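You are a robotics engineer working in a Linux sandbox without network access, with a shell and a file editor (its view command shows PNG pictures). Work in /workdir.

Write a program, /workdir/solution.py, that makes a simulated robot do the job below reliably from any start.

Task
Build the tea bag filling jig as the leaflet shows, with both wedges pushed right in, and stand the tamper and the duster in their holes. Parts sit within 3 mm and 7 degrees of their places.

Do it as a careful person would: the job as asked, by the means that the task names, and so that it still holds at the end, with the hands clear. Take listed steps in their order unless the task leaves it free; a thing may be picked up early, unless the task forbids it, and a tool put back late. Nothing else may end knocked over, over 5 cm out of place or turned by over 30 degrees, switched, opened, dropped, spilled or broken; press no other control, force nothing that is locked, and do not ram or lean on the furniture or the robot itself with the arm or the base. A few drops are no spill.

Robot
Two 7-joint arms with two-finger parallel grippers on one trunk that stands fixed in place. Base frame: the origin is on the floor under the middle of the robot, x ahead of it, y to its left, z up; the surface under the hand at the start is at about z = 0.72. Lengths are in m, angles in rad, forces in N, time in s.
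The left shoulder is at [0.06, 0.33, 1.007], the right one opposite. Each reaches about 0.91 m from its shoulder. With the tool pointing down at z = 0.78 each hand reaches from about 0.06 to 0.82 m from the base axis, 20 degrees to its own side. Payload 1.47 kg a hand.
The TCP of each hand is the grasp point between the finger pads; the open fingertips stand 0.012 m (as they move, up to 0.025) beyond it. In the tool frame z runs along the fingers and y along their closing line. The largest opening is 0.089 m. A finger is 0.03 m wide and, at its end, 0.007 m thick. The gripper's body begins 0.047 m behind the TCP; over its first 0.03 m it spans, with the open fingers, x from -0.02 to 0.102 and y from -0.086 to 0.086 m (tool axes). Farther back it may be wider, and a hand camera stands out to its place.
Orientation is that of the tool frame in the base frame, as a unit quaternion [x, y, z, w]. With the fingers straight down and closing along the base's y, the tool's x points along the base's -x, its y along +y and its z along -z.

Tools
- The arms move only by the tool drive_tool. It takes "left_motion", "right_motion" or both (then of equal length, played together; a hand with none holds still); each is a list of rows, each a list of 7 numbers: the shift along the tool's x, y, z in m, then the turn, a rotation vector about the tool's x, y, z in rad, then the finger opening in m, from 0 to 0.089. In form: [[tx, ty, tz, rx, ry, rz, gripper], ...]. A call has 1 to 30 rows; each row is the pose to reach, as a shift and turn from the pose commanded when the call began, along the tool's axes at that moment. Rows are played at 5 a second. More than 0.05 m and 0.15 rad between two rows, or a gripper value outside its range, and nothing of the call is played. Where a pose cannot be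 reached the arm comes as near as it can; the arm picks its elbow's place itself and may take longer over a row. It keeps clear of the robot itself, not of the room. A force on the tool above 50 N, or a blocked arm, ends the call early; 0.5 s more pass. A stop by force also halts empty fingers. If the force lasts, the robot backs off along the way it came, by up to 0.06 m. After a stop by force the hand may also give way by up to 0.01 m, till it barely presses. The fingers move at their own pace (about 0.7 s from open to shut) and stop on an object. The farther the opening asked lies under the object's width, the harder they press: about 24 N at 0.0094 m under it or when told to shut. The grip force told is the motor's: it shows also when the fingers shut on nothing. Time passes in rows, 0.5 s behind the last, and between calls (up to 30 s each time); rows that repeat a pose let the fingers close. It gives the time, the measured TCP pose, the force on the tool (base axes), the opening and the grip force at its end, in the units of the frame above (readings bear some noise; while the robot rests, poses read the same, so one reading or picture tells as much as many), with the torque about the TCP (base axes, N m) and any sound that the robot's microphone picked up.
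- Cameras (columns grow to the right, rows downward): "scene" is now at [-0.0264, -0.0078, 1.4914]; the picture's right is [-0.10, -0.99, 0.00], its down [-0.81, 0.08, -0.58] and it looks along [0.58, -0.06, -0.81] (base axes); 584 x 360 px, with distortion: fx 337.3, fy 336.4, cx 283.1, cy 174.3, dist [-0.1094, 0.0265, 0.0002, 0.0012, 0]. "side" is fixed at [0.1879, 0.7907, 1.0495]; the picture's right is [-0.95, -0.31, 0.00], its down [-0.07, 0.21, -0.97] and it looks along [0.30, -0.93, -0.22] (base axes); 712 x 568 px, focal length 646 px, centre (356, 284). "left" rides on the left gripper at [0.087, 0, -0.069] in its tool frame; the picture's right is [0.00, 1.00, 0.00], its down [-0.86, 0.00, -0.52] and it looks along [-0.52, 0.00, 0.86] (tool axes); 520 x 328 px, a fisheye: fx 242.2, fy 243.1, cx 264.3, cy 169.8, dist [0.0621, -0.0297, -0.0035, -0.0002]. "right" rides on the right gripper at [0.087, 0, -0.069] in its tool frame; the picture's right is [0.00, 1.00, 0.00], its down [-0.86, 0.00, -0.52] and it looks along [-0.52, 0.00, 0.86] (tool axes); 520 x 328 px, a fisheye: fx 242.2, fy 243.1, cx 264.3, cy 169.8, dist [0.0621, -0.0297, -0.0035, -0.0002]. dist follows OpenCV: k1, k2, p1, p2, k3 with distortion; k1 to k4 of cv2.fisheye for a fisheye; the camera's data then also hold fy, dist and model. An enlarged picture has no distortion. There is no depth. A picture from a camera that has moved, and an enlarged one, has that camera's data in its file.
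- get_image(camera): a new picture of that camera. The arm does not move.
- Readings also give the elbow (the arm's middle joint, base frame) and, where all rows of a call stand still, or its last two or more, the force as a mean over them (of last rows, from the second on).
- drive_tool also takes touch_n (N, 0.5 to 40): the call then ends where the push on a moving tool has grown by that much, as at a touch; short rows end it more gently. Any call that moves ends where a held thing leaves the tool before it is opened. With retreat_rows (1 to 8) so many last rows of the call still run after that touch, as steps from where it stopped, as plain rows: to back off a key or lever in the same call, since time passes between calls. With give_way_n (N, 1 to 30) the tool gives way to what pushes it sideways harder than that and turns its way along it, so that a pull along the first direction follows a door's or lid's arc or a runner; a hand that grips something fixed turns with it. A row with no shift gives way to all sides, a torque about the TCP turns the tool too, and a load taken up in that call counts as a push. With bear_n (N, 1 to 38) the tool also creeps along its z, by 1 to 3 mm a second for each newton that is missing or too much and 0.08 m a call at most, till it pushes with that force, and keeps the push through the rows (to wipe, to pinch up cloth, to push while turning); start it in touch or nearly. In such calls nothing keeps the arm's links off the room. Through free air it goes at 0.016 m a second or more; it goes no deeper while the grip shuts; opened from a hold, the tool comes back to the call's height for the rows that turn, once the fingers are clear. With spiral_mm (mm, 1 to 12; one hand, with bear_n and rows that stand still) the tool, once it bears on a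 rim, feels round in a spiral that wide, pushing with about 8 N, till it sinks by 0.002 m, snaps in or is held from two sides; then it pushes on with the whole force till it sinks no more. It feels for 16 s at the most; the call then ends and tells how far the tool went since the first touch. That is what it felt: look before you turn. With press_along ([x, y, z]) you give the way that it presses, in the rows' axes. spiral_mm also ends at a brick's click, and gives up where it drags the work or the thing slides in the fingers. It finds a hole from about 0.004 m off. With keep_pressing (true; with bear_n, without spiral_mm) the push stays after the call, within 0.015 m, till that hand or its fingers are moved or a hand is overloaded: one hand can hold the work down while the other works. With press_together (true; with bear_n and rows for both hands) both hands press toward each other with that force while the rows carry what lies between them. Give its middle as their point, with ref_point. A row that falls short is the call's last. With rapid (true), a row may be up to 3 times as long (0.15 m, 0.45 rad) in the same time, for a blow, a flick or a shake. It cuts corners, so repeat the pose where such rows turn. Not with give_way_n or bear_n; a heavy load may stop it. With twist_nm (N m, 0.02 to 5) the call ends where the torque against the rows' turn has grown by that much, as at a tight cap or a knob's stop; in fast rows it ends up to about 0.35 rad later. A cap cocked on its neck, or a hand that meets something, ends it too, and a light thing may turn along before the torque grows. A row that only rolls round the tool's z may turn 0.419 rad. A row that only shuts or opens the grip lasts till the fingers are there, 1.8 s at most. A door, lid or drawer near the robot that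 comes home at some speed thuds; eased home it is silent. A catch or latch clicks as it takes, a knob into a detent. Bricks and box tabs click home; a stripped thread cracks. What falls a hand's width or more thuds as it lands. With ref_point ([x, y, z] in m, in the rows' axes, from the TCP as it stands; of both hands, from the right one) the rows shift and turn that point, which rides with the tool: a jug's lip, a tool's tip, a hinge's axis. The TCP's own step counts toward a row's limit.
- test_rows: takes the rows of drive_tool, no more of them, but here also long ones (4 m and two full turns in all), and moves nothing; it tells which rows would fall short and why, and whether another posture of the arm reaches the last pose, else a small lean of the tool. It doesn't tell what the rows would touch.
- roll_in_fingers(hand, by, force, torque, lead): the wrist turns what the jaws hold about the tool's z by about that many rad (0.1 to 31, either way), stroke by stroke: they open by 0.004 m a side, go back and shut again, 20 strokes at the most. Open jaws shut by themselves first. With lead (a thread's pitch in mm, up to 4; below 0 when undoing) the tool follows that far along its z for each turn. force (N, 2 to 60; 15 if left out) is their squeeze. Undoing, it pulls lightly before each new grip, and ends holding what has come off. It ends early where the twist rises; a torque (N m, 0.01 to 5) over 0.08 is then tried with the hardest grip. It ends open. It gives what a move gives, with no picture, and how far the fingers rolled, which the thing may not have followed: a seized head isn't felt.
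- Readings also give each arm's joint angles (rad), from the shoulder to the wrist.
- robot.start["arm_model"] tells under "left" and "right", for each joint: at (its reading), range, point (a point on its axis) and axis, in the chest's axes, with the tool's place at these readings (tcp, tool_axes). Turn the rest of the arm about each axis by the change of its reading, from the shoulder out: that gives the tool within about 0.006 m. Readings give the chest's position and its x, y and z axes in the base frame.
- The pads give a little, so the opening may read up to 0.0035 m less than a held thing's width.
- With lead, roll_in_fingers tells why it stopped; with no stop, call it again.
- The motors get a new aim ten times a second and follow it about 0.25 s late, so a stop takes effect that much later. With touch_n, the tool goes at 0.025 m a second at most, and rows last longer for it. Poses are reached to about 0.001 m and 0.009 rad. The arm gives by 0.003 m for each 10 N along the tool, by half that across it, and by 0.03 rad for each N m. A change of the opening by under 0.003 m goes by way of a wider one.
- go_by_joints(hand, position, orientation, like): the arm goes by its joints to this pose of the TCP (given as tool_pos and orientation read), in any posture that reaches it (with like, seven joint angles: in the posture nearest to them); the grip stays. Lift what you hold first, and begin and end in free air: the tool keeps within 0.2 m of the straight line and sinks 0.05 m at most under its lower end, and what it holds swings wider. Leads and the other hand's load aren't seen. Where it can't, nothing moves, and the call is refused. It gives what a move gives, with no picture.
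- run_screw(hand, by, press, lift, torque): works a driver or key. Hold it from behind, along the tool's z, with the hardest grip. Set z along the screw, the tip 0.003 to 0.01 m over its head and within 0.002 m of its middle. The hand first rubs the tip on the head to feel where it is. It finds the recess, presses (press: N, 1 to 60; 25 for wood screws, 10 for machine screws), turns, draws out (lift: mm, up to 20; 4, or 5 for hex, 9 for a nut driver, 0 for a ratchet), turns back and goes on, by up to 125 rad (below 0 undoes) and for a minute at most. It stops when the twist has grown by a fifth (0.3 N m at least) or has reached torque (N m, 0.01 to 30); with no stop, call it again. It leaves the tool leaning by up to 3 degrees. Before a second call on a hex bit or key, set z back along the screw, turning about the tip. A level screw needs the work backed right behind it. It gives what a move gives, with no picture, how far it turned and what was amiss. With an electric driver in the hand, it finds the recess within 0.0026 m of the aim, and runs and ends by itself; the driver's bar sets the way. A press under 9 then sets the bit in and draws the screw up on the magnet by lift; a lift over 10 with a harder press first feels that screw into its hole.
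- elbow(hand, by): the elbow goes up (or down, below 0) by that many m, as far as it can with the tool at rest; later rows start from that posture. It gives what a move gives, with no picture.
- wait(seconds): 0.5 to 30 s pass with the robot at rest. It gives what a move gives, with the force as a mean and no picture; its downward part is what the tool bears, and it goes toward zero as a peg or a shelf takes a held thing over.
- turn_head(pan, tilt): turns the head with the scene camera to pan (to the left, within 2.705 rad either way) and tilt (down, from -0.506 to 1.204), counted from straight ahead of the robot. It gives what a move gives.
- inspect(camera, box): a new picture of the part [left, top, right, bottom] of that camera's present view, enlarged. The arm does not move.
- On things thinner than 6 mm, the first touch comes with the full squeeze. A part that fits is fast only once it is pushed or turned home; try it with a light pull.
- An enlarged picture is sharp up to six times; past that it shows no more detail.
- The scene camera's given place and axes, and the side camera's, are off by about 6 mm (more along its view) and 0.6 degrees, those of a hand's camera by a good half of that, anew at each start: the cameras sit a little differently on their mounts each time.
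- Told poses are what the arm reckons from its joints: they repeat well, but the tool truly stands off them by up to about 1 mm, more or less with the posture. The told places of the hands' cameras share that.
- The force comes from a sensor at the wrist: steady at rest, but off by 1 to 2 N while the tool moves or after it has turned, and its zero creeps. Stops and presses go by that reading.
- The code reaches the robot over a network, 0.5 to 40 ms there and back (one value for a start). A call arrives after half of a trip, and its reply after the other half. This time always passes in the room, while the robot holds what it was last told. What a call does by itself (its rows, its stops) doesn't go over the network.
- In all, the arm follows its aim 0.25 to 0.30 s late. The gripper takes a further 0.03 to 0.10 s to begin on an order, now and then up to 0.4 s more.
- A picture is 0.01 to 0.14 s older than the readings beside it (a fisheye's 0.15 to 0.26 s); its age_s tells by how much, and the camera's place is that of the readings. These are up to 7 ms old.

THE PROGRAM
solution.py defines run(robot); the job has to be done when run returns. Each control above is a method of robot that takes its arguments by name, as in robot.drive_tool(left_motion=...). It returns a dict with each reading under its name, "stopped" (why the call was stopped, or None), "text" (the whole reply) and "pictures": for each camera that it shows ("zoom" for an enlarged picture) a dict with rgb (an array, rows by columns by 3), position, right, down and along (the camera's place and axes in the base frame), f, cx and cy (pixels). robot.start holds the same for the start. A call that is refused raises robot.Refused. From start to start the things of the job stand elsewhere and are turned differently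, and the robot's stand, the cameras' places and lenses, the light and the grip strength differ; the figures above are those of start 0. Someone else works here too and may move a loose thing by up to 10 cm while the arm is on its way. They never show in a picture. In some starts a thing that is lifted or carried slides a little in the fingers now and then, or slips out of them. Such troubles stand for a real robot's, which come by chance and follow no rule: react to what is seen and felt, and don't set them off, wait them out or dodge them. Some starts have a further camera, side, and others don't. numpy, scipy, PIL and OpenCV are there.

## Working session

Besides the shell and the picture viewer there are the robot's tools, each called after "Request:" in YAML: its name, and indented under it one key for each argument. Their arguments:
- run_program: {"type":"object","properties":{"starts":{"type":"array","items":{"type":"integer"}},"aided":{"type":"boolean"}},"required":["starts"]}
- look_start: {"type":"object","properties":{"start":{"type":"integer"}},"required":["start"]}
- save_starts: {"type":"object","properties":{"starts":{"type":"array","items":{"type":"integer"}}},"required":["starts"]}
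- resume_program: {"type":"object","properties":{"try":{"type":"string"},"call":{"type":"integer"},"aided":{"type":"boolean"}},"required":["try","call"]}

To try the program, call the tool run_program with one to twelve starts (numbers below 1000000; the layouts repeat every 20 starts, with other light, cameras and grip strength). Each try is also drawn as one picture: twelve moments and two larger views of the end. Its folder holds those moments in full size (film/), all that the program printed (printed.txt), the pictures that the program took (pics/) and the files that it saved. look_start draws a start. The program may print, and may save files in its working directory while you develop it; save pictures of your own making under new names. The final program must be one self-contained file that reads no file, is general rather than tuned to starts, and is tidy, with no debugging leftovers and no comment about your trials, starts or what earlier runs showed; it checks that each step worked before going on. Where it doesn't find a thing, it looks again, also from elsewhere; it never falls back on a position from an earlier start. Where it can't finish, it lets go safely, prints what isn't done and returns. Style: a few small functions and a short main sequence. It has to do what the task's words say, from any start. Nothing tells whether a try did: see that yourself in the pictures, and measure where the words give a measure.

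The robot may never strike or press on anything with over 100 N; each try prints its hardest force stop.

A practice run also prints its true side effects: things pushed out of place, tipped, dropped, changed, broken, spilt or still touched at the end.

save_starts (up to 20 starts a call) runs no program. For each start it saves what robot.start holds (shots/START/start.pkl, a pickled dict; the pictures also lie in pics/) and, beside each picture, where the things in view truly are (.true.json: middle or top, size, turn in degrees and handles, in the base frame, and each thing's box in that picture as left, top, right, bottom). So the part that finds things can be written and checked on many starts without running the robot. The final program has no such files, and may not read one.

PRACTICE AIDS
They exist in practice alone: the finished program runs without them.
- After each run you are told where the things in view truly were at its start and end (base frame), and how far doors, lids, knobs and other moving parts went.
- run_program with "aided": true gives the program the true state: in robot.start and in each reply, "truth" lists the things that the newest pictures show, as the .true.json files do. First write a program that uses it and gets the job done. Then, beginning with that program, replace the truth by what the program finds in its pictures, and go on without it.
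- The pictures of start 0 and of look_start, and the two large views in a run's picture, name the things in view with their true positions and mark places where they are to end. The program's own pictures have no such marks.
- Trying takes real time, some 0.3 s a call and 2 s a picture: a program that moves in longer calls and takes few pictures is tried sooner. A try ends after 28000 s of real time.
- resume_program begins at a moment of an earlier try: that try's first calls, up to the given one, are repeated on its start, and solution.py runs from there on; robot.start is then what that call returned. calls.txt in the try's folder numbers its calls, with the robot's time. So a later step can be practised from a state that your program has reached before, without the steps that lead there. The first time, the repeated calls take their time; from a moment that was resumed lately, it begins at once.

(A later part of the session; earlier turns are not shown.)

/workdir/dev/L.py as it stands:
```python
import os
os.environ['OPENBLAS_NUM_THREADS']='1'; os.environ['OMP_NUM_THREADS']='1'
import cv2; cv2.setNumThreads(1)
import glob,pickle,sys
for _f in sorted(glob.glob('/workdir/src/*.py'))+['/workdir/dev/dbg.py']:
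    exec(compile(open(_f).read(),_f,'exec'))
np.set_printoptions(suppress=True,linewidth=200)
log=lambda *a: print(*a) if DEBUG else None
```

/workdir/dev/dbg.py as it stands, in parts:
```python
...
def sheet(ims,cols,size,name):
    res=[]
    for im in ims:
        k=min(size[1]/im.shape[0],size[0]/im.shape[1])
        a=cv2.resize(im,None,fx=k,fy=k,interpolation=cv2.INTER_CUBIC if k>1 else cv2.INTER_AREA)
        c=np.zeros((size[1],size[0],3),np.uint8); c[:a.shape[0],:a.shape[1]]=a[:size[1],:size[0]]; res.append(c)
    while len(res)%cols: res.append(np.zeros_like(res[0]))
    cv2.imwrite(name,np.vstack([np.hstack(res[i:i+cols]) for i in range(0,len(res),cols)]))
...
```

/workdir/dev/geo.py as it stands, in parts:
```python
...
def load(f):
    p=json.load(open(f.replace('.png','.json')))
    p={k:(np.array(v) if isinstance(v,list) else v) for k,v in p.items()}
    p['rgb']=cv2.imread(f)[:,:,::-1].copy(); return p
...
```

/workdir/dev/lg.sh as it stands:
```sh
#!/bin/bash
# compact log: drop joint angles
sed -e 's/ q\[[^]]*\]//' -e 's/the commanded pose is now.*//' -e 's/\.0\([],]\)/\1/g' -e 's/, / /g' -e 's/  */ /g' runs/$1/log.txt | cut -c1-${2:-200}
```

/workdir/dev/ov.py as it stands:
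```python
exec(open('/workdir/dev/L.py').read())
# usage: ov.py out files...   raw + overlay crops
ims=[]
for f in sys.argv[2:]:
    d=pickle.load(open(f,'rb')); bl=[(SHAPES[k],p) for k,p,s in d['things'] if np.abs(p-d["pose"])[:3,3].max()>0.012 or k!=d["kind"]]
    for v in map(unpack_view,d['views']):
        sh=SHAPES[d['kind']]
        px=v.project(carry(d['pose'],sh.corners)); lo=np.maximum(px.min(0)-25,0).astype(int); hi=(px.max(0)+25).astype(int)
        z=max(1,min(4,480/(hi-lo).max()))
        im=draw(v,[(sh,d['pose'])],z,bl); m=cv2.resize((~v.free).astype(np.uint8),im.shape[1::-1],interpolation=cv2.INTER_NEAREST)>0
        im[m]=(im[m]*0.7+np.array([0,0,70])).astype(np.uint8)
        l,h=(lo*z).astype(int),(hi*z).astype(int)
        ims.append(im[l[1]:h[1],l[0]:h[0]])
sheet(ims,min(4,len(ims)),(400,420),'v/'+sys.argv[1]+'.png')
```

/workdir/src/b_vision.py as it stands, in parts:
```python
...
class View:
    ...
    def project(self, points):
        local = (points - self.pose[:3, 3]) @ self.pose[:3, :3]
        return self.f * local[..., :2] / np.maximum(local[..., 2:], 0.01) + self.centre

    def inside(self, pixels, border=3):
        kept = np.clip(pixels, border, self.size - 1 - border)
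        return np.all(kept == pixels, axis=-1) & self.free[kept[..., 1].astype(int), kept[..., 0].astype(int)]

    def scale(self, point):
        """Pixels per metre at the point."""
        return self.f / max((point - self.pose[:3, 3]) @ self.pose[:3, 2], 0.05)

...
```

```bash
cd /workdir; for s in 5 3 1 6; do echo == $s; dev/lg.sh 017_start$s 220 | grep -nE -B6 -A1 'SETBACK' | grep -v 'find\|stock' | head -40; done
```

```text
== 5
369- #301 455s l go_by -> [469.7 121.7 816.4] F[0.1 0.7 0.7] g33.5 
370-pick wedge left moved [2.2 1.3 0.5] [-0.01 0.05 0.12] 0.8 1.0
371- #304 460s l drive [-1.7 1.5 69.5 -1.5 0.3 -1.4 34] {'touch_n': 5} -> [469.8 123.8 746.7] F[-0.3 -0.1 0.3] g33.5 
372- #305 462s l drive [0 0 0 0 0 0 6] -> [469.7 123.6 746.7] F[-0.1 0.2 0.2] g17.9 
373- #306 462s l drive [0 0.1 -40 -0 -0 -0 6] -> [469.7 123.9 786.8] F[-0.1 0.2 0] g17.9 
374- #307 464s l go_by -> [641.8 74.4 927.7] F[0.7 1.4 0.9] g5.7 stopped (left hand): the held thing left the tool; 
375:SETBACK the left hand was stopped on its way (stopped (left hand): the held thing left the tool; 
376- #308 466s l drive [0 0 0 0 0 0 28] -> [639.9 75.4 928] F[-0.1 0.2 0] g27.6 
--
458- #341 546s l go_by -> [474.3 98.4 818.2] F[-0.3 0.1 0.2] g33.5 
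459-pick wedge left moved [1.7 1.6 0.5] [-0.05 0.05 0.58] 0.94 1.0
460- #344 550s l drive [-13.6 1.8 68.4 -1.3 0.7 -9.4 34] {'touch_n': 5} -> [474.8 100.4 748.7] F[0.2 0.1 0.3] g33.5 
461- #345 552s l drive [0 0 0 0 0 0 6] -> [474.8 100.7 749] F[0.3 0.1 0.7] g17.9 
462- #346 553s l drive [7 0.1 -39.4 0 -0 -0 6] -> [474.3 100.5 788.3] F[0.1 0.1 0] g17.9 
463- #347 555s l go_by -> [657.9 78.2 959.6] F[0.6 0.5 0.1] g5.2 stopped (left hand): the held thing left the tool; 
464:SETBACK the left hand was stopped on its way (stopped (left hand): the held thing left the tool; 
465- #348 556s l drive [0 0 0 0 0 0 28] -> [657.8 78.2 960] F[0.2 0.2 -0.1] g28.3 
--
712- reg [ 0.8 -0.2 0.8] [ 0.02 0.02 -0.03] 0.92 0.65
713- seated [ 0. -0.2 -0.1] [ 0.39 -0.13 0.03] 0.82 0.73
714-PLAN funnel [20. 93. 72.] [-0. 0. -0.] ('left' np.float64(0.45))
715- #549 872s l drive [0 0 0 0 0 0 68] -> [657.4 -80.4 947.5] F[0.3 0.1 -0.2] g68.1 
716- #550 875s l go_by -> [459.1 282.3 867.2] F[0.2 0 -0.2] g68.1 
717-pick funnel left moved [-1.3 4.2 -0.1] [-0.04 0.02 0.18] 0.11 0.73
718:SETBACK the funnel is not where it was
719- #553 878s l drive [10.6 0.2 -59.1 0 -0 0 68] -> [458.4 282.8 927.8] F[0.6 0.3 -0.1] g68.1 
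== 3
255- reg [-0.1 0.7 -0. ] [-0.03 0.05 -0.08] 0.86 0.44
256- reg [-0. 0.1 0.2] [ 0.02 -0. -0. ] 0.86 0.41
257- held [-0.4 -0.3 -3.4] [-0.05 -0.56 0.19] 0.88 0.53
258- vs seat [-0.5 -1.2 4. ] [-0.66 -0.05 -0.37]
259- CAUGHT upright 4.0
260- #207 314s r drive [-0.2 -0 -19 -0 0 0 2] {'touch_n': 12} -> [608 -254.7 863.3] F[0 0.4 -0.6] g14.0 
261:SETBACK the upright does not go in
262- #208 315s r drive [-0.6 -0.2 -80 -0 0 0 2] -> [608.2 -254.4 943.4] F[0 0.2 -0.4] g14.0 
--
579- #494 750s l drive [0 0.1 40 0 0 -0 68] -> [411.8 299.9 871.4] F[-1.1 0.9 0.2] g67.6 
580-pick funnel left moved [ 0.2 0.3 -1.1] [ 0.18 0.02 -0.05] 0.98 0.77
581- #497 755s l drive [-0.3 0.7 71.4 -2.6 2.9 0.6 68] {'touch_n': 5} -> [411.7 299.6 800.5] F[0 -0.1 -0.1] g67.6 
582- #498 756s l drive [0 0 0 0 0 0 40] -> [411.6 299.6 800.5] F[0 -0.3 0] g51.2 
583- #499 758s l drive [0.2 -0.1 -80 -0 -0 0 40] -> [412 299.4 879.9] F[0.1 -0.2 -0.6] g51.2 
584- #500 760s l go_by -> [607.1 10.8 959.7] F[0 -2.2 -1] g39.5 stopped (left hand): the held thing left the tool; 
585:SETBACK the left hand was stopped on its way (stopped (left hand): the held thing left the tool; 
586- #501 762s l drive [0 0 0 0 0 0 62] -> [607.9 13.8 959.8] F[0.5 -0.8 -0.4] g61.6 
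--
622:SETBACK no funnel is to be seen
623- #532 838s r go_by -> [259.8 -439.7 1060.2] F[0.1 0.3 -0.8] g57.7 
--
670:SETBACK no funnel is to be seen
671- #567 913s r go_by -> [260.2 -439.8 1059.8] F[0.2 -0.2 -0.1] g57.7 
--
715:SETBACK no funnel is to be seen
716- #602 992s r go_by -> [260.1 -439.9 1060] F[0.3 -0.2 -0.3] g57.7 
--
760:SETBACK no funnel is to be seen
761- #637 1068s r go_by -> [259.4 -439.4 1059.7] F[0.3 -0.6 -0.5] g57.7 
--
806:SETBACK no funnel is to be seen
807- #672 1146s r go_by -> [259.8 -439.7 1059.8] F[0.1 -0.5 -0.3] g57.7 
--
853:SETBACK no funnel is to be seen
854- #707 1226s r go_by -> [260.2 -440 1060.5] F[0.1 -0.6 -0.4] g57.7 
--
898:SETBACK no funnel is to be seen
899- #742 1303s r go_by -> [260.5 -439.8 1059.7] F[0.1 -0.8 -0.2] g57.7 
--
935:SETBACK no funnel is to be seen
== 1
217- #178 273s r go_by -> [387.7 -270.4 904.2] F[-0.2 0.2 -0.1] g30.4 
218-pick upright right moved [-0.2 -0.1 0. ] [ 0.22 -0.12 0.57] 1.0 0.93
219- #181 278s r drive [-0.5 -0.2 70.3 -0.7 5.3 -10.6 30] {'touch_n': 5} -> [388 -271 833.4] F[0 0.1 0.1] g30.4 
220- #182 279s r drive [0 0 0 0 0 0 2] -> [388 -271 833.5] F[-0.2 0.3 0.1] g14.0 
221- #183 280s r drive [0.2 0 -40 0 -0 -0 2] -> [387.6 -271.3 874.1] F[-0.1 -0.1 -0.6] g14.0 
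222- #184 283s r go_by -> [609.7 15.7 960.3] F[-1.5 1.2 -0.8] g2.4 stopped (right hand): the held thing left the tool; 
223:SETBACK the right hand was stopped on its way (stopped (right hand): the held thing left the tool; 
224- #185 284s r drive [0 0 0 0 0 0 24] -> [610.7 14 960.6] F[-0.7 0.6 -0.2] g23.6 
--
309:SETBACK no upright is to be seen
310- #219 362s r go_by -> [260.3 -439.8 1059.7] F[0.5 -0.4 0.4] g23.6 
--
394:SETBACK no upright is to be seen
395- #254 436s r go_by -> [260.4 -440.1 1060.3] F[0.7 -0.2 0.4] g23.6 
--
475:SETBACK no upright is to be seen
476- #289 509s r go_by -> [259.9 -440.3 1059.9] F[0.9 -0.2 0.2] g23.6 
--
554:SETBACK no upright is to be seen
555- #324 584s r go_by -> [260 -440 1059.9] F[1 -0.2 0.1] g23.6 
--
634:SETBACK no upright is to be seen
635- #359 661s r go_by -> [260.3 -440 1059.9] F[0.8 0.1 0.2] g23.6 
--
718:SETBACK no upright is to be seen
719- #394 737s r go_by -> [260.5 -440 1059.9] F[0.6 0.2 0.1] g23.6 
--
802:SETBACK no upright is to be seen
803- #429 811s r go_by -> [259.6 -439.9 1059.9] F[0.8 -0.3 -0.1] g23.6 
--
886:SETBACK no upright is to be seen
887- #464 886s r go_by -> [260.1 -439.5 1059.6] F[0.5 -0.1 0.1] g23.6 
--
969:SETBACK no upright is to be seen
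970- #499 960s r go_by -> [259.6 -439.6 1059.9] F[0.6 -0.2 0.2] g23.6 
--
1054:SETBACK no upright is to be seen
1055- #534 1034s r go_by -> [259.9 -440 1059.8] F[0.4 -0.2 0.4] g23.6 
--
1134:SETBACK no upright is to be seen
== 6
288- #239 377s r go_by -> [439.4 160.9 816.9] F[0 -0.1 0.1] g33.7 
289-pick wedge right moved [-1.3 -0.1 -0.4] [-0.02 0.05 -0.6 ] 0.87 0.88
290- #242 381s r drive [-1.5 0.5 70.5 -3.6 4.5 9.2 34] {'touch_n': 5} -> [439.1 158.8 745.9] F[0.1 -0.1 0.1] g33.7 
291- #243 383s r drive [0 0 0 0 0 0 6] -> [439.2 158.7 745.8] F[-0.2 0 0.2] g18.0 
292- #244 384s r drive [0.2 0.1 -40 -0 -0 0 6] -> [439.4 159.3 786.4] F[-0.1 0 0.2] g18.0 
293- #245 387s r go_by -> [632.8 -86.6 911.9] F[1.8 -3.7 1.5] g5.5 stopped (right hand): the held thing left the tool; 
294:SETBACK the right hand was stopped on its way (stopped (right hand): the held thing left the tool; 
295- #246 389s r drive [0 0 0 0 0 0 28] -> [632.9 -86.4 912.6] F[-0.3 0.1 -0.1] g27.5 
--
442- #366 578s r go_by -> [445.1 16.4 867.9] F[0.7 0.3 -0.9] g68.0 
443-pick funnel right moved [ 1.4 -0.5 0.7] [-0.11 0.03 1.19] 0.91 0.78
444- #369 583s r drive [-1.3 -0.4 69.3 1.8 2 -22.7 68] {'touch_n': 5} -> [445.8 14.2 798.6] F[0 0.3 0.1] g68.0 
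445- #370 584s r drive [0 0 0 0 0 0 40] -> [445.7 14.3 798.8] F[0.1 0.1 0.3] g51.7 
446- #371 585s r drive [0 0 -40 0 0 -0 40] -> [445.7 14.2 838.6] F[0 0.3 -0.9] g51.7 
447- #372 588s r go_by -> [660 -107.4 996.3] F[0.1 -0.1 0] g40.0 stopped (right hand): the held thing left the tool; 
448:SETBACK the right hand was stopped on its way (stopped (right hand): the held thing left the tool; 
449- #373 589s r drive [0 0 0 0 0 0 62] -> [660 -107.3 996.3] F[0 -0.1 0.1] g62.0 
--
582- seated [ 0. -0. 0.1] [-0.04 -0.15 0.03] 0.91 0.74
583-PLAN funnel [20. 93. 72.] [ 0. -0. 0.] ('left' np.float64(0.03))
584- #487 785s l drive [0 0 0 0 0 0 68] -> [660.6 15.8 946.3] F[0 0.2 -0.1] g67.5 
585- #488 788s l go_by -> [576.9 351.7 990.8] F[0.1 0.2 0] g67.5 
586- #489 790s l drive [0.1 -0.1 120 -0 -0 0 68] -> [575.9 352.9 871.8] F[0.1 -0.1 0] g67.5 
587-pick funnel left moved [-0.2 0.3 -0. ] [-0.01 -0. 0.46] 0.11 0.74
588:SETBACK the funnel is not where it was
589- #492 793s l drive [-0.1 0.1 -60 -0 -0 0 68] -> [576 352.8 931.7] F[-0.1 0.1 -0.1] g67.5 
--
630:SETBACK no funnel is to be seen
631- #528 873s r go_by -> [259.8 -375.5 1060.4] F[-0.4 -0.3 0.5] g58.1 
--
670:SETBACK no funnel is to be seen
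671- #563 952s r go_by -> [260.5 -375.3 1060.3] F[0 0 0] g58.1 
--
710:SETBACK no funnel is to be seen
711- #598 1033s r go_by -> [260 -375 1059.4] F[-0.2 -0.2 -0.2] g58.1 
--
750:SETBACK no funnel is to be seen
751- #633 1110s r go_by -> [260 -374.9 1060] F[0.2 -0.2 -0.1] g58.1 
--
790:SETBACK no funnel is to be seen
```

View /workdir/runs/017_start5/film.png

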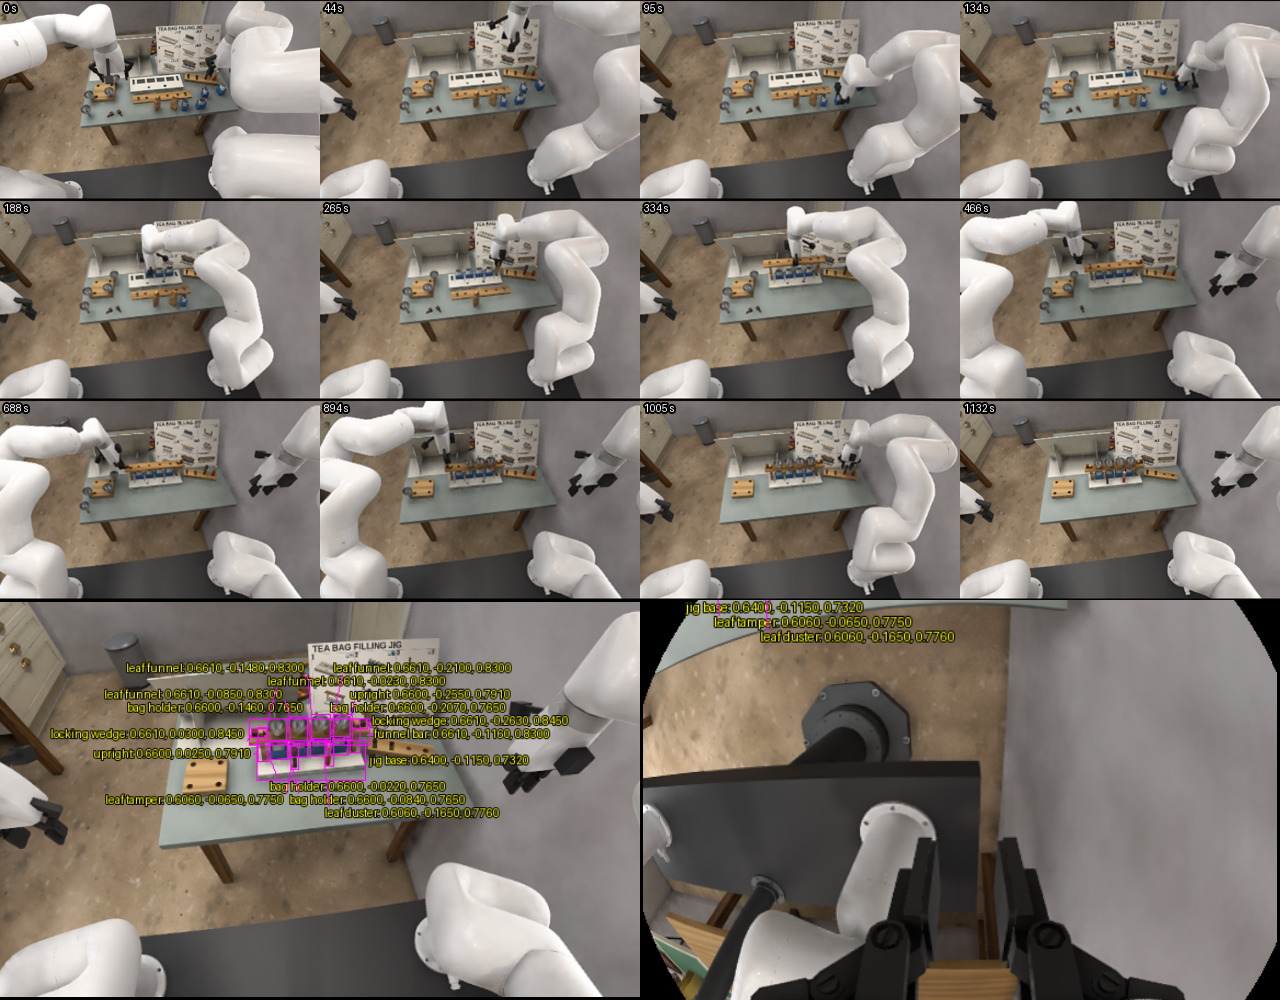

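```bash
cd /workdir; ls runs/017_start1 | grep -v '^k' | tr '\n' ' '; echo; ls runs/017_start3 | grep -v '^k' | tr '\n' ' '; echo; ls runs/017_start6 | grep -v '^k' | tr '\n' ' '; echo; cat > dev/sv.py <<'E'
exec(open('/workdir/dev/L.py').read())
# usage: sv.py out vNNN.pkl x y z(world m) [radius mm]  -> crops of all views round a point
d=pickle.load(open(sys.argv[2],'rb')); p=np.array(list(map(float,sys.argv[3:6]))); r=float(sys.argv[6])/1000 if len(sys.argv)>6 else 0.09
ims=[]
for v in map(unpack_view,d['views']):
    c=v.project(p); R=int(r*v.scale(p))
    if not v.inside(c[None])[0]: continue
    im=cv2.copyMakeBorder(v.rgb.astype(np.uint8)[:,:,::-1],R,R,R,R,cv2.BORDER_CONSTANT); c=c.astype(int)
    ims.append(im[c[1]:c[1]+2*R,c[0]:c[0]+2*R])
sheet(ims,min(4,len(ims)),(340,340),'v/'+sys.argv[1]+'.png'); print(len(ims))
E
```

```text
calls.txt film film.png log.txt pics printed.txt s044_holder.pkl s070_holder.pkl s096_holder.pkl s122_holder.pkl s150_upright.pkl s176_upright.pkl s218_upright.pkl s253_upright.pkl s288_upright.pkl s323_upright.pkl s358_upright.pkl s393_upright.pkl s428_upright.pkl s463_upright.pkl s498_upright.pkl s533_upright.pkl s568_upright.pkl solution.py v044.pkl v218.pkl v253.pkl v288.pkl v323.pkl v358.pkl v393.pkl v428.pkl v463.pkl v498.pkl v533.pkl v568.pkl v603.pkl 
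calls.txt film film.png log.txt pics printed.txt s042_holder.pkl s068_holder.pkl s094_holder.pkl s120_holder.pkl s148_upright.pkl s251_upright.pkl s277_upright.pkl s303_bar.pkl s329_wedge.pkl s356_wedge.pkl s368_wedge.pkl s395_wedge.pkl s408_funnel.pkl s435_funnel.pkl s464_funnel.pkl s491_funnel.pkl s531_funnel.pkl s566_funnel.pkl s601_funnel.pkl s636_funnel.pkl s671_funnel.pkl s706_funnel.pkl s741_funnel.pkl s776_funnel.pkl s811_funnel.pkl s846_funnel.pkl solution.py v042.pkl v251.pkl v531.pkl v566.pkl v601.pkl v636.pkl v671.pkl v706.pkl v741.pkl v776.pkl v811.pkl v846.pkl v881.pkl 
calls.txt film film.png log.txt pics printed.txt s042_holder.pkl s068_holder.pkl s095_holder.pkl s122_holder.pkl s155_upright.pkl s183_upright.pkl s210_bar.pkl s237_wedge.pkl s283_wedge.pkl s310_wedge.pkl s322_wedge.pkl s349_wedge.pkl s362_funnel.pkl s406_funnel.pkl s432_funnel.pkl s459_funnel.pkl s486_funnel.pkl s527_funnel.pkl s562_funnel.pkl s597_funnel.pkl s632_funnel.pkl s667_funnel.pkl s702_funnel.pkl s737_funnel.pkl s772_funnel.pkl s807_funnel.pkl solution.py v042.pkl v283.pkl v406.pkl v527.pkl v562.pkl v597.pkl v632.pkl v667.pkl v702.pkl v737.pkl v772.pkl v807.pkl v842.pkl 
```

```bash
cd /workdir; python dev/sv.py a runs/017_start1/v218.pkl 0.507 -0.072 0.747 0.11e3; python dev/sv.py b runs/017_start3/v531.pkl 0.591 0.153 0.768; python dev/sv.py c runs/017_start6/v527.pkl 0.61 -0.062 0.762; python - <<'E'
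import cv2,numpy as np
ims=[cv2.imread(f'/workdir/v/{n}.png') for n in 'abc']
print([i.shape for i in ims])
cv2.imwrite('/workdir/v/d.png',np.vstack([i[:340] for i in ims]))
E
```

```text
9
8
11
[(1020, 1360, 3), (680, 1360, 3), (1020, 1360, 3)]
```

View /workdir/v/d.png

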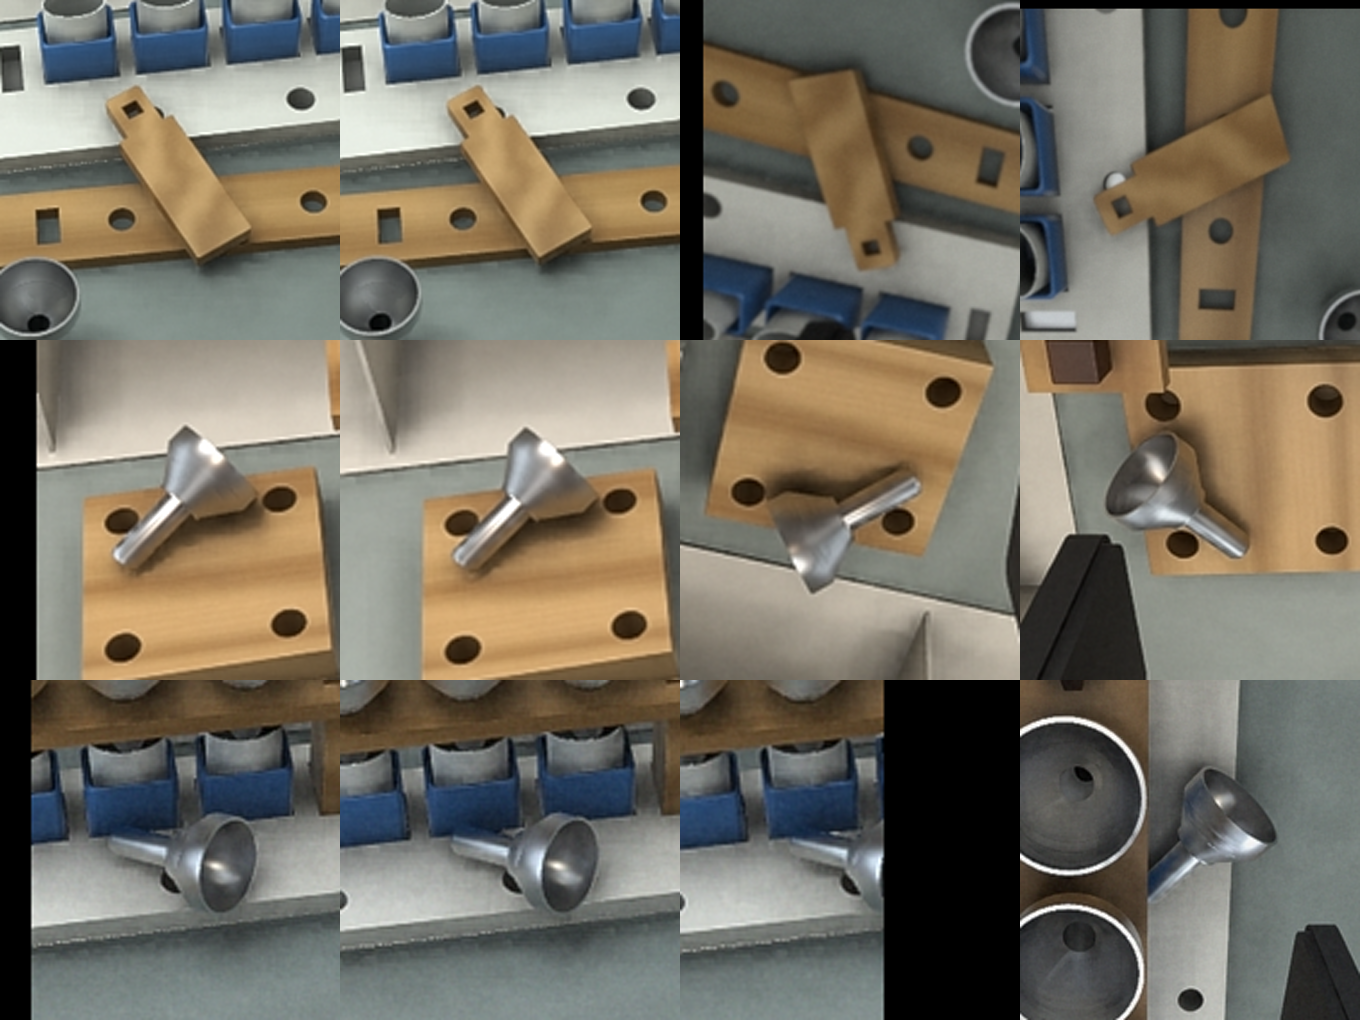

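```bash
cd /workdir; dev/lg.sh 017_start3 170 | sed -n 178,266p | grep -v ' reg '
```

```text
 held [ 0.8 0.2 -0.7] [ 0.01 -0.01 0.07] 0.8 0.33
 vs seat [-0.3 -0.6 0.1] [ 0. 0.3 -0.24]
 #144 237s r drive [0 0 0 0 0 0 40] -> [609.9 -23 781.1] F[-0.2 0.4 0] g40.0 
 #145 239s r drive [-14.6 -0.4 -78.7 -0 -0 0 40] -> [609.5 -23 857.7] F[-0.4 0 -0.6] g40.0 
 seated [ 0.4 -0.3 0.8] [ 0.07 -0.44 0.18] 0.85 0.76
PLAN upright [ 20. -140. 8.] [ 0. 0. 90.] ('right' np.float64(0.31))
 #149 244s r drive [0 0 0 0 0 0 30] -> [609.5 -23.1 857.6] F[-0.2 0.3 -0.3] g29.9 
 #150 246s r drive [-7.3 -0.2 -39.3 -0 -0 0 30] -> [609.5 -23.2 897.2] F[-0.8 0 -0.5] g29.9 
 #151 248s r go_by -> [461.3 -437.2 907.8] F[-0.2 -0.1 0] g29.9 
pick upright right moved [ 0.2 -2.5 -0.8] [-0.23 -0.14 -0.01] 0.85 0.93
 #154 254s r drive [-2 0.5 71.3 -0.4 -7.1 1.6 30] {'touch_n': 5} -> [460.4 -435.1 836.3] F[0.1 0.9 0] g29.9 
 #155 255s r drive [0 0 0 0 0 0 2] -> [459.5 -435 836.3] F[-0.2 0.7 -0.5] g14.0 
 #156 256s r drive [-0.2 0 -40 0 0 0 2] -> [460 -436 875.8] F[-0.3 0.2 -1] g14.0 
 #157 258s r go_by -> [609.5 -254.2 944.1] F[0.1 -0.2 -0.7] g14.0 
 #158 259s r drive [-0 0 60 0 0 0 2] -> [609.4 -255 884.7] F[0.3 0.2 -0.3] g14.0 
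 held [ 0.8 -1. -1.9] [-0.09 0.38 0.46] 0.91 0.67
 vs seat [-0.2 1.7 41.4] [ 0.34 0.13 -0.6 ]
 #162 264s r drive [-1 -0.1 16.4 -2.2 -5.9 -10.5 2] {'touch_n': 6} -> [608.2 -254 867.5] F[0.3 -0.2 -0.4] g14.0 
 held [-1.9 0.1 -0.6] [0.03 1.11 0.26] 0.89 0.65
 vs seat [-0.1 0.1 24.9] [ 1.05 -0.29 0.18]
 #166 268s r drive [2 0.7 5.9 5.2 -18.2 3 2] {'touch_n': 6} -> [610.6 -255.8 862.1] F[-0.2 -0.4 -0.4] g14.0 
 #167 269s r drive [0.1 -0.9 22.7 1.1 -0.3 -5 2] {'touch_n': 6} -> [610.3 -254.8 857.7] F[0.1 -0.4 -0.6] g14.0 stopped in row 4 (right hand): the force on the tool change
 held [ 2.1 0.1 -0.5] [ 0.08 -1.74 0.23] 0.93 0.61
 vs seat [-0.7 -1.6 15.7] [-1.55 0.24 -0.08]
 CAUGHT upright 15.7
 #171 274s r drive [-0.2 -0 -7.3 -0 0 0 2] {'touch_n': 12} -> [609.3 -254.2 865.6] F[-0.2 0.3 -0.1] g14.0 
 held [ 0.6 -0.3 0.9] [-0.21 0.27 0.12] 0.9 0.67
 vs seat [-1. -1.1 22.3] [-1.29 0.14 -0.2 ]
 #175 278s r drive [-1.4 0.7 3.3 -2.8 22.5 -3.5 2] {'touch_n': 6} -> [608 -255.3 862] F[0.1 0.5 -0.9] g14.0 
 #176 279s r drive [-0.1 -0.2 22.1 1.4 0.6 -3.5 2] {'touch_n': 6} -> [608 -254.8 857.8] F[-0.4 -0.1 0.6] g14.0 stopped in row 4 (right hand): the force on the tool change
 held [-0.8 0.2 0.9] [ 0.27 -0.48 0.18] 0.9 0.61
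 vs seat [-0.7 -1.7 14. ] [-0.63 0.19 0.1 ]
 CAUGHT upright 14.0
 #180 283s r drive [-0 -0 -9 -0 0 0 2] {'touch_n': 12} -> [607.5 -254.8 866.5] F[-0.2 -0.3 -0.7] g14.0 
 held [ 0.2 0. -0.2] [-0.18 1.05 -0.22] 0.89 0.66
 vs seat [-0.1 0.2 23.2] [0.52 0.01 0.31]
 #184 287s r drive [0.8 0.1 4.2 0.1 -9.1 5.4 2] {'touch_n': 6} -> [609.4 -255.1 862.8] F[-0.1 0 -0.9] g14.0 
 #185 289s r drive [-0.7 -0.2 22.4 -2 -1.1 -2.6 2] {'touch_n': 6} -> [608.6 -254.8 844.3] F[-0.1 0 0] g14.0 stopped in row 6 (right hand): the force on the tool changed b
 held [-0.6 -0.2 -3. ] [ 0.1 -0.66 0.2 ] 0.86 0.53
 vs seat [-0.8 -2.1 3.5] [-0.48 0.12 -0.34]
 CAUGHT upright 3.5
 #189 294s r drive [-0.2 -0.1 -19.5 -0 0 0 2] {'touch_n': 12} -> [607.5 -254.6 863.6] F[-0.3 0.2 -0.5] g14.0 
 held [0.5 0.1 0.8] [ 0.01 -0.23 0.05] 0.85 0.65
 vs seat [-0.9 -2.7 22.3] [-0.82 0.22 -0.37]
 #193 298s r drive [1.1 0.5 3.3 -4.1 14.2 -6.5 2] {'touch_n': 6} -> [609.2 -254.9 860.4] F[0.4 -0.1 -0.5] g14.0 
 #194 299s r drive [-0.6 0.2 22 0 0.3 1.5 2] {'touch_n': 6} -> [607.8 -254.4 857.8] F[-0.2 0.1 -0.4] g14.0 stopped in row 3 (right hand): the force on the tool changed by
 held [0.5 0. 2. ] [ 0.09 -0.39 -0.07] 0.94 0.59
 vs seat [-0.6 -1.4 14.5] [-0.66 0.1 0.02]
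 CAUGHT upright 14.5
 #198 303s r drive [0 0 -8.5 0 0 -0 2] {'touch_n': 12} -> [607.8 -254.5 866.2] F[-0.1 0 -0.4] g14.0 
 held [-0.3 0. 0.1] [-0.21 1.01 -0.23] 0.86 0.67
 vs seat [-0.1 0.4 22.8] [ 0.36 -0.13 0.24]
 #202 307s r drive [0.3 0.4 3.8 2.3 -6.2 4.3 2] {'touch_n': 6} -> [609.1 -255.9 862.5] F[-0.4 0 -0.5] g14.0 
 #203 309s r drive [-0.6 -1 22.2 2.3 -6.2 4.3 2] {'touch_n': 6} -> [608.5 -254.6 844.2] F[-0.1 -0.4 0.3] g14.0 stopped in row 6 (right hand): the force on the tool change
 held [-0.4 -0.3 -3.4] [-0.05 -0.56 0.19] 0.88 0.53
 vs seat [-0.5 -1.2 4. ] [-0.66 -0.05 -0.37]
 CAUGHT upright 4.0
 #207 314s r drive [-0.2 -0 -19 -0 0 0 2] {'touch_n': 12} -> [608 -254.7 863.3] F[0 0.4 -0.6] g14.0 
SETBACK the upright does not go in
 #208 315s r drive [-0.6 -0.2 -80 -0 0 0 2] -> [608.2 -254.4 943.4] F[0 0.2 -0.4] g14.0 
 #209 318s r go_by -> [460.3 -455.2 857.1] F[0 0.4 -0.4] g14.0 
 held [0.2 1.1 5.6] [ 0.26 0.51 -0.16] 0.98 0.66
 #212 322s r drive [-0.7 -0.6 26.9 -6.9 -4.6 5.1 2] {'touch_n': 3} -> [460 -456.7 836.2] F[-0.2 -0.2 -0.4] g14.0 stopped in row 2 (right hand): the force on the tool chan
 #213 323s r drive [0 -0.6 200 0 -0 0 2] {'touch_n': 3} -> [460.1 -456.5 836.2] F[0.2 0 0.2] g14.0 stopped in row 1 (right hand): the force on the tool changed by as much
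```

```bash
cd /workdir; dev/lg.sh 017_start5 170 | sed -n 318,368p | grep -v ' reg '; echo ...; dev/lg.sh 017_start5 170 | sed -n 376,457p | grep -v '#'
```

```text
 vs seat [-0.9 0.3 1.3] [ 0.96 -0.3 -0.19]
 #255 386s r drive [0 0 0 0 0 0 60] -> [660.1 -124.4 844.2] F[0 0 -0.1] g59.5 
 #256 388s r drive [-33 2.2 -72.8 0 0 0 60] -> [659.7 -124.8 919.7] F[0 0.1 -0.4] g59.5 
 seated [-0.3 0.4 0.8] [ 0.11 -0.08 -0.09] 0.97 0.91
PLAN wedge [ 20. -145.5 115. ] [ 0. 0. -90.] ('right' np.float64(3.89))
 #260 394s r drive [0 0 0 0 0 0 34] -> [659.7 -124.5 919.9] F[0.4 0 0] g33.5 
 #261 396s r go_by -> [458.4 148.9 855.8] F[1.2 1.6 0.1] g33.5 
 #262 396s r drive [-0 0 40 0 -0 -0 34] -> [458 149.7 816.5] F[1.2 1.7 0.7] g33.5 
pick wedge right moved [ 1.7 1.2 -0.4] [-0.06 -0.01 -1.92] 0.92 0.83
 #265 401s r drive [1.6 -0.5 70.6 2.7 2.8 31.2 34] {'touch_n': 5} -> [459.3 148.5 746] F[0 0.2 0] g33.5 
 #266 403s r drive [0 0 0 0 0 0 6] -> [459.4 148.3 745.9] F[0 0 0] g17.9 
 #267 405s r drive [0.3 -0.3 -100 0 0 0 6] -> [459 148.2 845.8] F[0.2 0.1 -0.2] g17.9 
 #268 407s r go_by -> [660.7 -302.8 921.5] F[-0.4 -1 0.3] g17.9 
 #269 409s r drive [0 0 40 0 0 -0 6] -> [659.8 -304.9 881.4] F[-0.4 -0.8 0.5] g17.9 
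 held [-0.4 -1.3 -0.9] [0.24 1.61 0.27] 0.86 0.52
 vs seat [23.4 0.7 19.4] [ 0.19 -1.97 -0.27]
 #273 413s r drive [1.5 0.5 13.5 -3.3 -34.3 -4.7 6] {'touch_n': 3} -> [659.6 -306.2 867.8] F[-0.1 -0.2 -0.2] g17.9 
 held [ 0.1 -0.1 0.2] [ 0.01 -0.31 0.04] 0.88 0.46
 vs seat [23.8 0.3 6.7] [-0.05 0.55 -0.23]
 #277 416s r drive [0.1 0.2 5.9 0.7 9.7 -4 6] {'touch_n': 3} -> [659.4 -306.7 862.2] F[0.2 -0.1 0] g17.9 
 #278 418s r drive [-17.5 -0.1 0.4 -0.5 -0.3 4.5 6] {'touch_n': 3} -> [659.8 -288.9 862.4] F[-0.7 -1.2 0.6] g17.9 
 held [-0.1 0.5 -0.7] [-0.14 1.35 -0.05] 0.95 0.25
 vs seat [13.3 -0.2 0.2] [-0.1 -1.4 0.28]
 #282 422s r drive [0 0 0 0 0 0 24] -> [659.4 -288.6 862.2] F[0 0.1 0.1] g23.9 
 #283 424s r drive [-2 0.2 -80 0 -0 -0 24] -> [659.3 -289 941.7] F[0 0.3 -0.3] g23.9 
 seated [12.2 0.5 -0.6] [-0.06 -0.02 0.28] 0.92 0.74
PINCH right 12.2
 #287 428s r drive [0 0 0 0 0 0 58.2] -> [659.3 -288.9 941.8] F[-0.2 0 0.1] g58.0 
 #288 431s r go_by -> [660.3 -270 899.6] F[0.6 1.6 -0.6] g58.0 
 #289 433s r drive [-0.2 0.3 29.8 -4 -0 3 58.2] {'touch_n': 4} -> [659.8 -271.3 870.6] F[0.1 -0.2 0] g58.0 
 #290 434s r drive [0.3 -2.8 0.8 6 -0 1 40.6] -> [660.3 -268 869.3] F[0 0.1 -0.2] g40.8 
 #291 435s r drive [-0.3 -3.8 -0.5 -0 -0 -5 32] -> [659.7 -264.5 869.6] F[0 0 -0.2] g32.0 
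 #292 441s r drive [0 0 0 0 0 0 0] -> [659.7 -264.5 869.7] F[0.2 -0.1 0.3] g32.0 
 #294 444s r drive [0 0 0 0 0 0 50] -> [659.7 -264.5 869.7] F[0 0.1 -0.2] g49.9 
 #295 445s r drive [-0 -0.1 -60 -0 -0 -0 50] -> [660.1 -264.2 929.1] F[0 0.2 -0.5] g49.7 
 seated [ 0.3 0.6 -0.4] [ 0.08 -0.66 -0.08] 0.98 0.57
PLAN wedge [ 20. 145.5 115. ] [ 0. 0. 90.] ('left' np.float64(2.52))
 #299 450s l drive [0 0 0 0 0 0 34] -> [260.2 380.1 1060.1] F[0.1 1.3 0.5] g33.5 
 #300 452s r go_by -> [259.4 -439.8 1060.1] F[0.1 0.3 0.3] g49.9 
...
 base 0.82 [ 0.2 -0.1 -0.1] [ 0.01 -0.02 0.04]
 stock bar True 0.88 1.66 [0.6 0.2 0.3] [-0.21 -0. -0.01]
 stock tool rack False 0.92 1.57 [-0. 0.2 -0.1] [ 0.02 -0.28 -0.06]
 stock funnel rack False 0.88 1.47 [ 0.1 -0. -0.1] [-0.06 0.02 -0.05]
 stock upright True 0.84 1.17 [-0.3 -0.2 1.1] [-0.35 0.15 0.47]
 stock upright True 0.84 1.08 [-0. 0.2 -0.9] [ 0.03 0.47 -1.13]
 stock holder True 0.91 1.21 [0.3 0.2 0.2] [ 0.03 0.26 -0.45]
 stock holder True 0.93 1.24 [-0. 0.2 0.1] [-0.05 0.17 -0.39]
 stock holder True 0.92 1.26 [0.1 0.3 0.1] [ 0. 0.3 -0.77]
 stock holder True 0.91 1.21 [0.2 0.1 0.1] [0.12 0.21 0.23]
 stock duster False 0.88 1.33 [ 0.1 -0.1 0.1] [-0.04 0.1 -0.04]
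 stock tamper False 0.88 1.46 [ 0.2 -0.1 -0.2] [0.03 0.06 0.08]
 stock funnel False 0.71 1.49 [-0.1 -0.1 -0.1] [-0.15 0.24 -0.01]
 stock funnel False 0.78 1.45 [-0.3 -0.1 0.1] [0.1 0.2 0.02]
 stock funnel False 0.73 1.26 [-0.1 -0.1 -0.4] [-0.13 0.42 -0. ]
 stock funnel False 0.7 1.34 [ 0.3 -0.5 0. ] [-0.04 -0.12 -0.01]
 stock wedge True 0.86 1.15 [ 0.5 0.3 -0.2] [-0.08 0.01 0.38]
 stock wedge False 0.26 0.28 [ 0.3 -0.9 0.1] [0.01 0.02 0.4 ]
 find funnel 1.49 10 [-180.6 397.1 0. ] [-0.21 0.3 0.33]
 find funnel 1.49 0 [-180.2 396.7 -0. ] [-0.02 0.06 0.32]
 find funnel 1.39 0 [-76.7 278.1 4.3] [-0.05 0.08 -2.1 ]
 find funnel 1.36 10 [-8.360e+01 3.924e+02 1.000e-01] [-0.06 -0.12 -0.26]
 find funnel 1.32 10 [-8.430e+01 3.936e+02 1.000e-01] [-0.04 0.01 -0.3 ]
 find funnel 0.75 10 [ 101.8 -402.8 7.3] [ 69.25 48.37 -92.69]
 find funnel 0.73 -11 [-190.4 410.6 75. ] [-1.2000e+00 -1.7999e+02 6.0000e-02]
 find funnel 0.72 0 [ 5.5 -179.2 7.3] [ 1.02 73.44 -1.4 ]
 find funnel 0.64 10 [ 7.910e+01 -3.896e+02 1.000e-01] [-0.01 0.03 -0.08]
 find funnel 0.64 -5 [-160.6 445.1 7.2] [ 73.62 44.68 -98.57]
 find funnel 0.64 10 [ 7.900e+01 -3.102e+02 1.000e-01] [-0.01 0.03 0.24]
 find funnel 0.63 10 [-84.6 381. 0. ] [-0.01 0.02 -0. ]
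 find funnel 0.63 10 [-79.9 394.5 75. ] [-1.0000e+00 -1.7998e+02 3.0000e-02]
 find funnel 0.59 -12 [-184.9 410.4 0. ] [-0.01 0.02 0. ]
 find funnel 0.59 -6 [-13.6 101.2 7.2] [-63.16 53.01 84.48]
 find funnel 0.59 -4 [-138.6 426.5 7.1] [ 85.04 33.43 -113.77]
 find funnel 0.57 -2 [-113.2 -320.3 7.4] [ 3.11 73.53 -4.19]
 find funnel 0.57 -12 [-184.9 394.9 75. ] [-2.0000e-02 -1.7998e+02 3.0000e-02]
 find funnel 0.51 -6 [-200.1 385.3 75. ] [-8.6000e-01 -1.7997e+02 2.0000e-02]
 find funnel 0.5 10 [ 79.2 -419.9 75.1] [ 2.7000e-01 -1.7998e+02 2.0000e-02]
 find funnel 0.5 -9 [-184.4 380.7 75. ] [-4.5000e-01 -1.7998e+02 1.0000e-02]
 find funnel 0.47 -6 [-40.7 101.3 7.3] [-53.55 59.09 71.66]
 find funnel 0.45 -4 [ 3.500e+00 -3.459e+02 1.000e-01] [-0.01 0.01 -0.49]
 find funnel 0.44 -4 [-203.7 400.4 75. ] [ 3.0000e-01 -1.7999e+02 3.0000e-02]
 find wedge 1.37 10 [-1.883e+02 2.070e+02 1.000e-01] [-0.02 0.02 17.07]
 find wedge 1.18 -1 [-188.6 200.2 9.1] [-89.92 -4.77 4.8 ]
 find wedge 1.17 -1 [-191.7 213.6 9. ] [88.24 20.76 20.73]
 find wedge 1.12 0 [-188.6 207.2 18. ] [ 1.7834e+02 2.4290e+01 -3.0000e-02]
 find wedge 0.94 10 [-186.6 206.7 19.6] [-14.92 89.13 14.91]
 find wedge 0.8 -4 [ -37.8 -390. 9.1] [ 66.9 -72.83 -72.83]
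 find wedge 0.79 -9 [ -37.8 -356.2 9.2] [ 68.05 -71.12 -71.12]
 find wedge 0.77 -5 [-76.1 262.1 9. ] [ -21.33 -115.87 115.91]
 find wedge 0.76 -3 [-4.640e+01 -3.896e+02 2.000e-01] [-3.0000e-02 -0.0000e+00 -1.0588e+02]
 find wedge 0.75 8 [ 60.1 -143.6 19.6] [ 65.14 71.83 -65.19]
 find wedge 0.75 -9 [ -33.7 -341. 9.2] [ 66.92 -72.8 -72.8 ]
 find wedge 0.73 -10 [-92.4 275.8 9. ] [-77.45 -54.64 54.67]
 find wedge 0.7 -7 [ -43.3 -372. 9.1] [ 66.39 -73.57 -73.57]
 find wedge 0.69 -6 [-4.070e+01 -3.415e+02 2.000e-01] [-3.0000e-02 -0.0000e+00 -1.0736e+02]
 find wedge 0.69 -6 [ -29.5 -295.7 18.1] [ 1.4998e+02 9.9530e+01 -3.0000e-02]
 find wedge 0.68 -6 [-3.590e+01 -3.273e+02 2.000e-01] [-3.0000e-02 -0.0000e+00 -1.1178e+02]
 find wedge 0.68 -6 [-4.790e+01 -3.563e+02 1.000e-01] [-3.0000e-02 -0.0000e+00 -1.0917e+02]
 find wedge 0.67 -5 [ -50.4 -371.2 18.1] [-1.3471e+02 -1.1938e+02 3.0000e-02]
 find wedge 0.66 10 [82. 28.5 9. ] [-75.1 -59.3 59.34]
 find wedge 0.66 -10 [ -51.1 -385.5 9.2] [-59.53 82.7 -82.7 ]
 find wedge 0.65 -6 [ -23.5 -280.2 18.1] [ 1.4870e+02 1.0143e+02 -3.0000e-02]
 find wedge 0.64 -5 [ -34.9 -310.8 18.1] [ 1.4552e+02 1.0593e+02 -3.0000e-02]
 find wedge 0.63 9 [ 14.9 -334. 19.6] [ 29. 86.58 -29.03]
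 find wedge 0.62 10 [-196.6 196.9 19.6] [-77.58 63.52 77.61]
 find wedge 0.49 7 [-98.8 277. 19.6] [ 70.71 68.34 -70.75]
PLAN wedge [ 20. 145.5 115. ] [-0. -0. 90.] ('left' np.float64(2.85))
```

```bash
cd /workdir; ls runs/017_start3/k*upright* | head -16 | tr '\n' ' '; python dev/ov.py a $(ls runs/017_start3/k*held_upright* | sed -n '2,4p;7p')
```

```text
runs/017_start3/k021_pick_upright.pkl runs/017_start3/k022_held_upright.pkl runs/017_start3/k023_held_upright.pkl runs/017_start3/k024_held_upright.pkl runs/017_start3/k025_held_upright.pkl runs/017_start3/k026_held_upright.pkl runs/017_start3/k027_held_upright.pkl runs/017_start3/k028_held_upright.pkl runs/017_start3/k029_held_upright.pkl runs/017_start3/k030_held_upright.pkl runs/017_start3/k031_held_upright.pkl runs/017_start3/k032_held_upright.pkl runs/017_start3/k033_held_upright.pkl runs/017_start3/k034_pick_upright.pkl runs/017_start3/k035_held_upright.pkl runs/017_start3/k036_held_upright.pkl 
```

View /workdir/v/a.png

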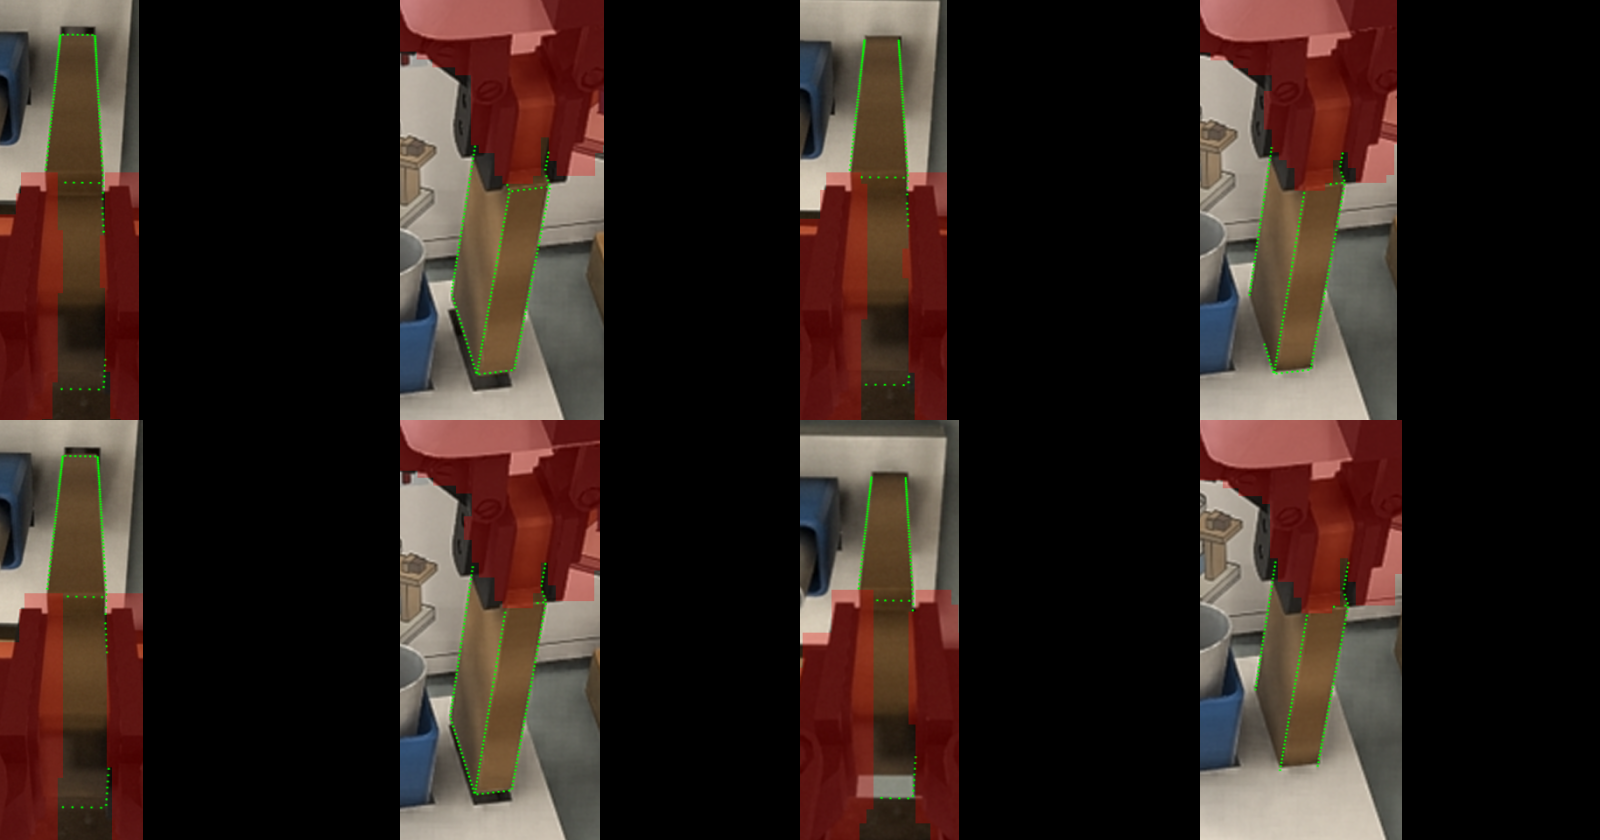

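```bash
cd /workdir; python dev/sv.py a runs/017_start1/v218.pkl 0.455 -0.097 0.738 32; python - <<'E'
exec(open('/workdir/dev/L.py').read())
ims=[]
for f in ['runs/017_start3/k022_held_upright.pkl','runs/017_start3/k035_held_upright.pkl','runs/017_start3/k021_pick_upright.pkl']+sorted(glob.glob('runs/017_start5/k*held_upright.pkl'))[:1]:
    d=pickle.load(open(f,'rb'))
    for v in map(unpack_view,d['views']):
        p=d['pose'][:3,3]; c=v.project(p).astype(int); R=int(0.028*v.scale(p))
        im=cv2.copyMakeBorder(v.rgb.astype(np.uint8)[:,:,::-1],R,R,R,R,cv2.BORDER_CONSTANT); ims.append(im[c[1]:c[1]+2*R,c[0]:c[0]+2*R])
sheet(ims,4,(340,340),'v/b.png')
cv2.imwrite('v/d.png',np.vstack([cv2.imread('v/a.png')[:680],cv2.imread('v/b.png')]))
E
```

```text
11
```

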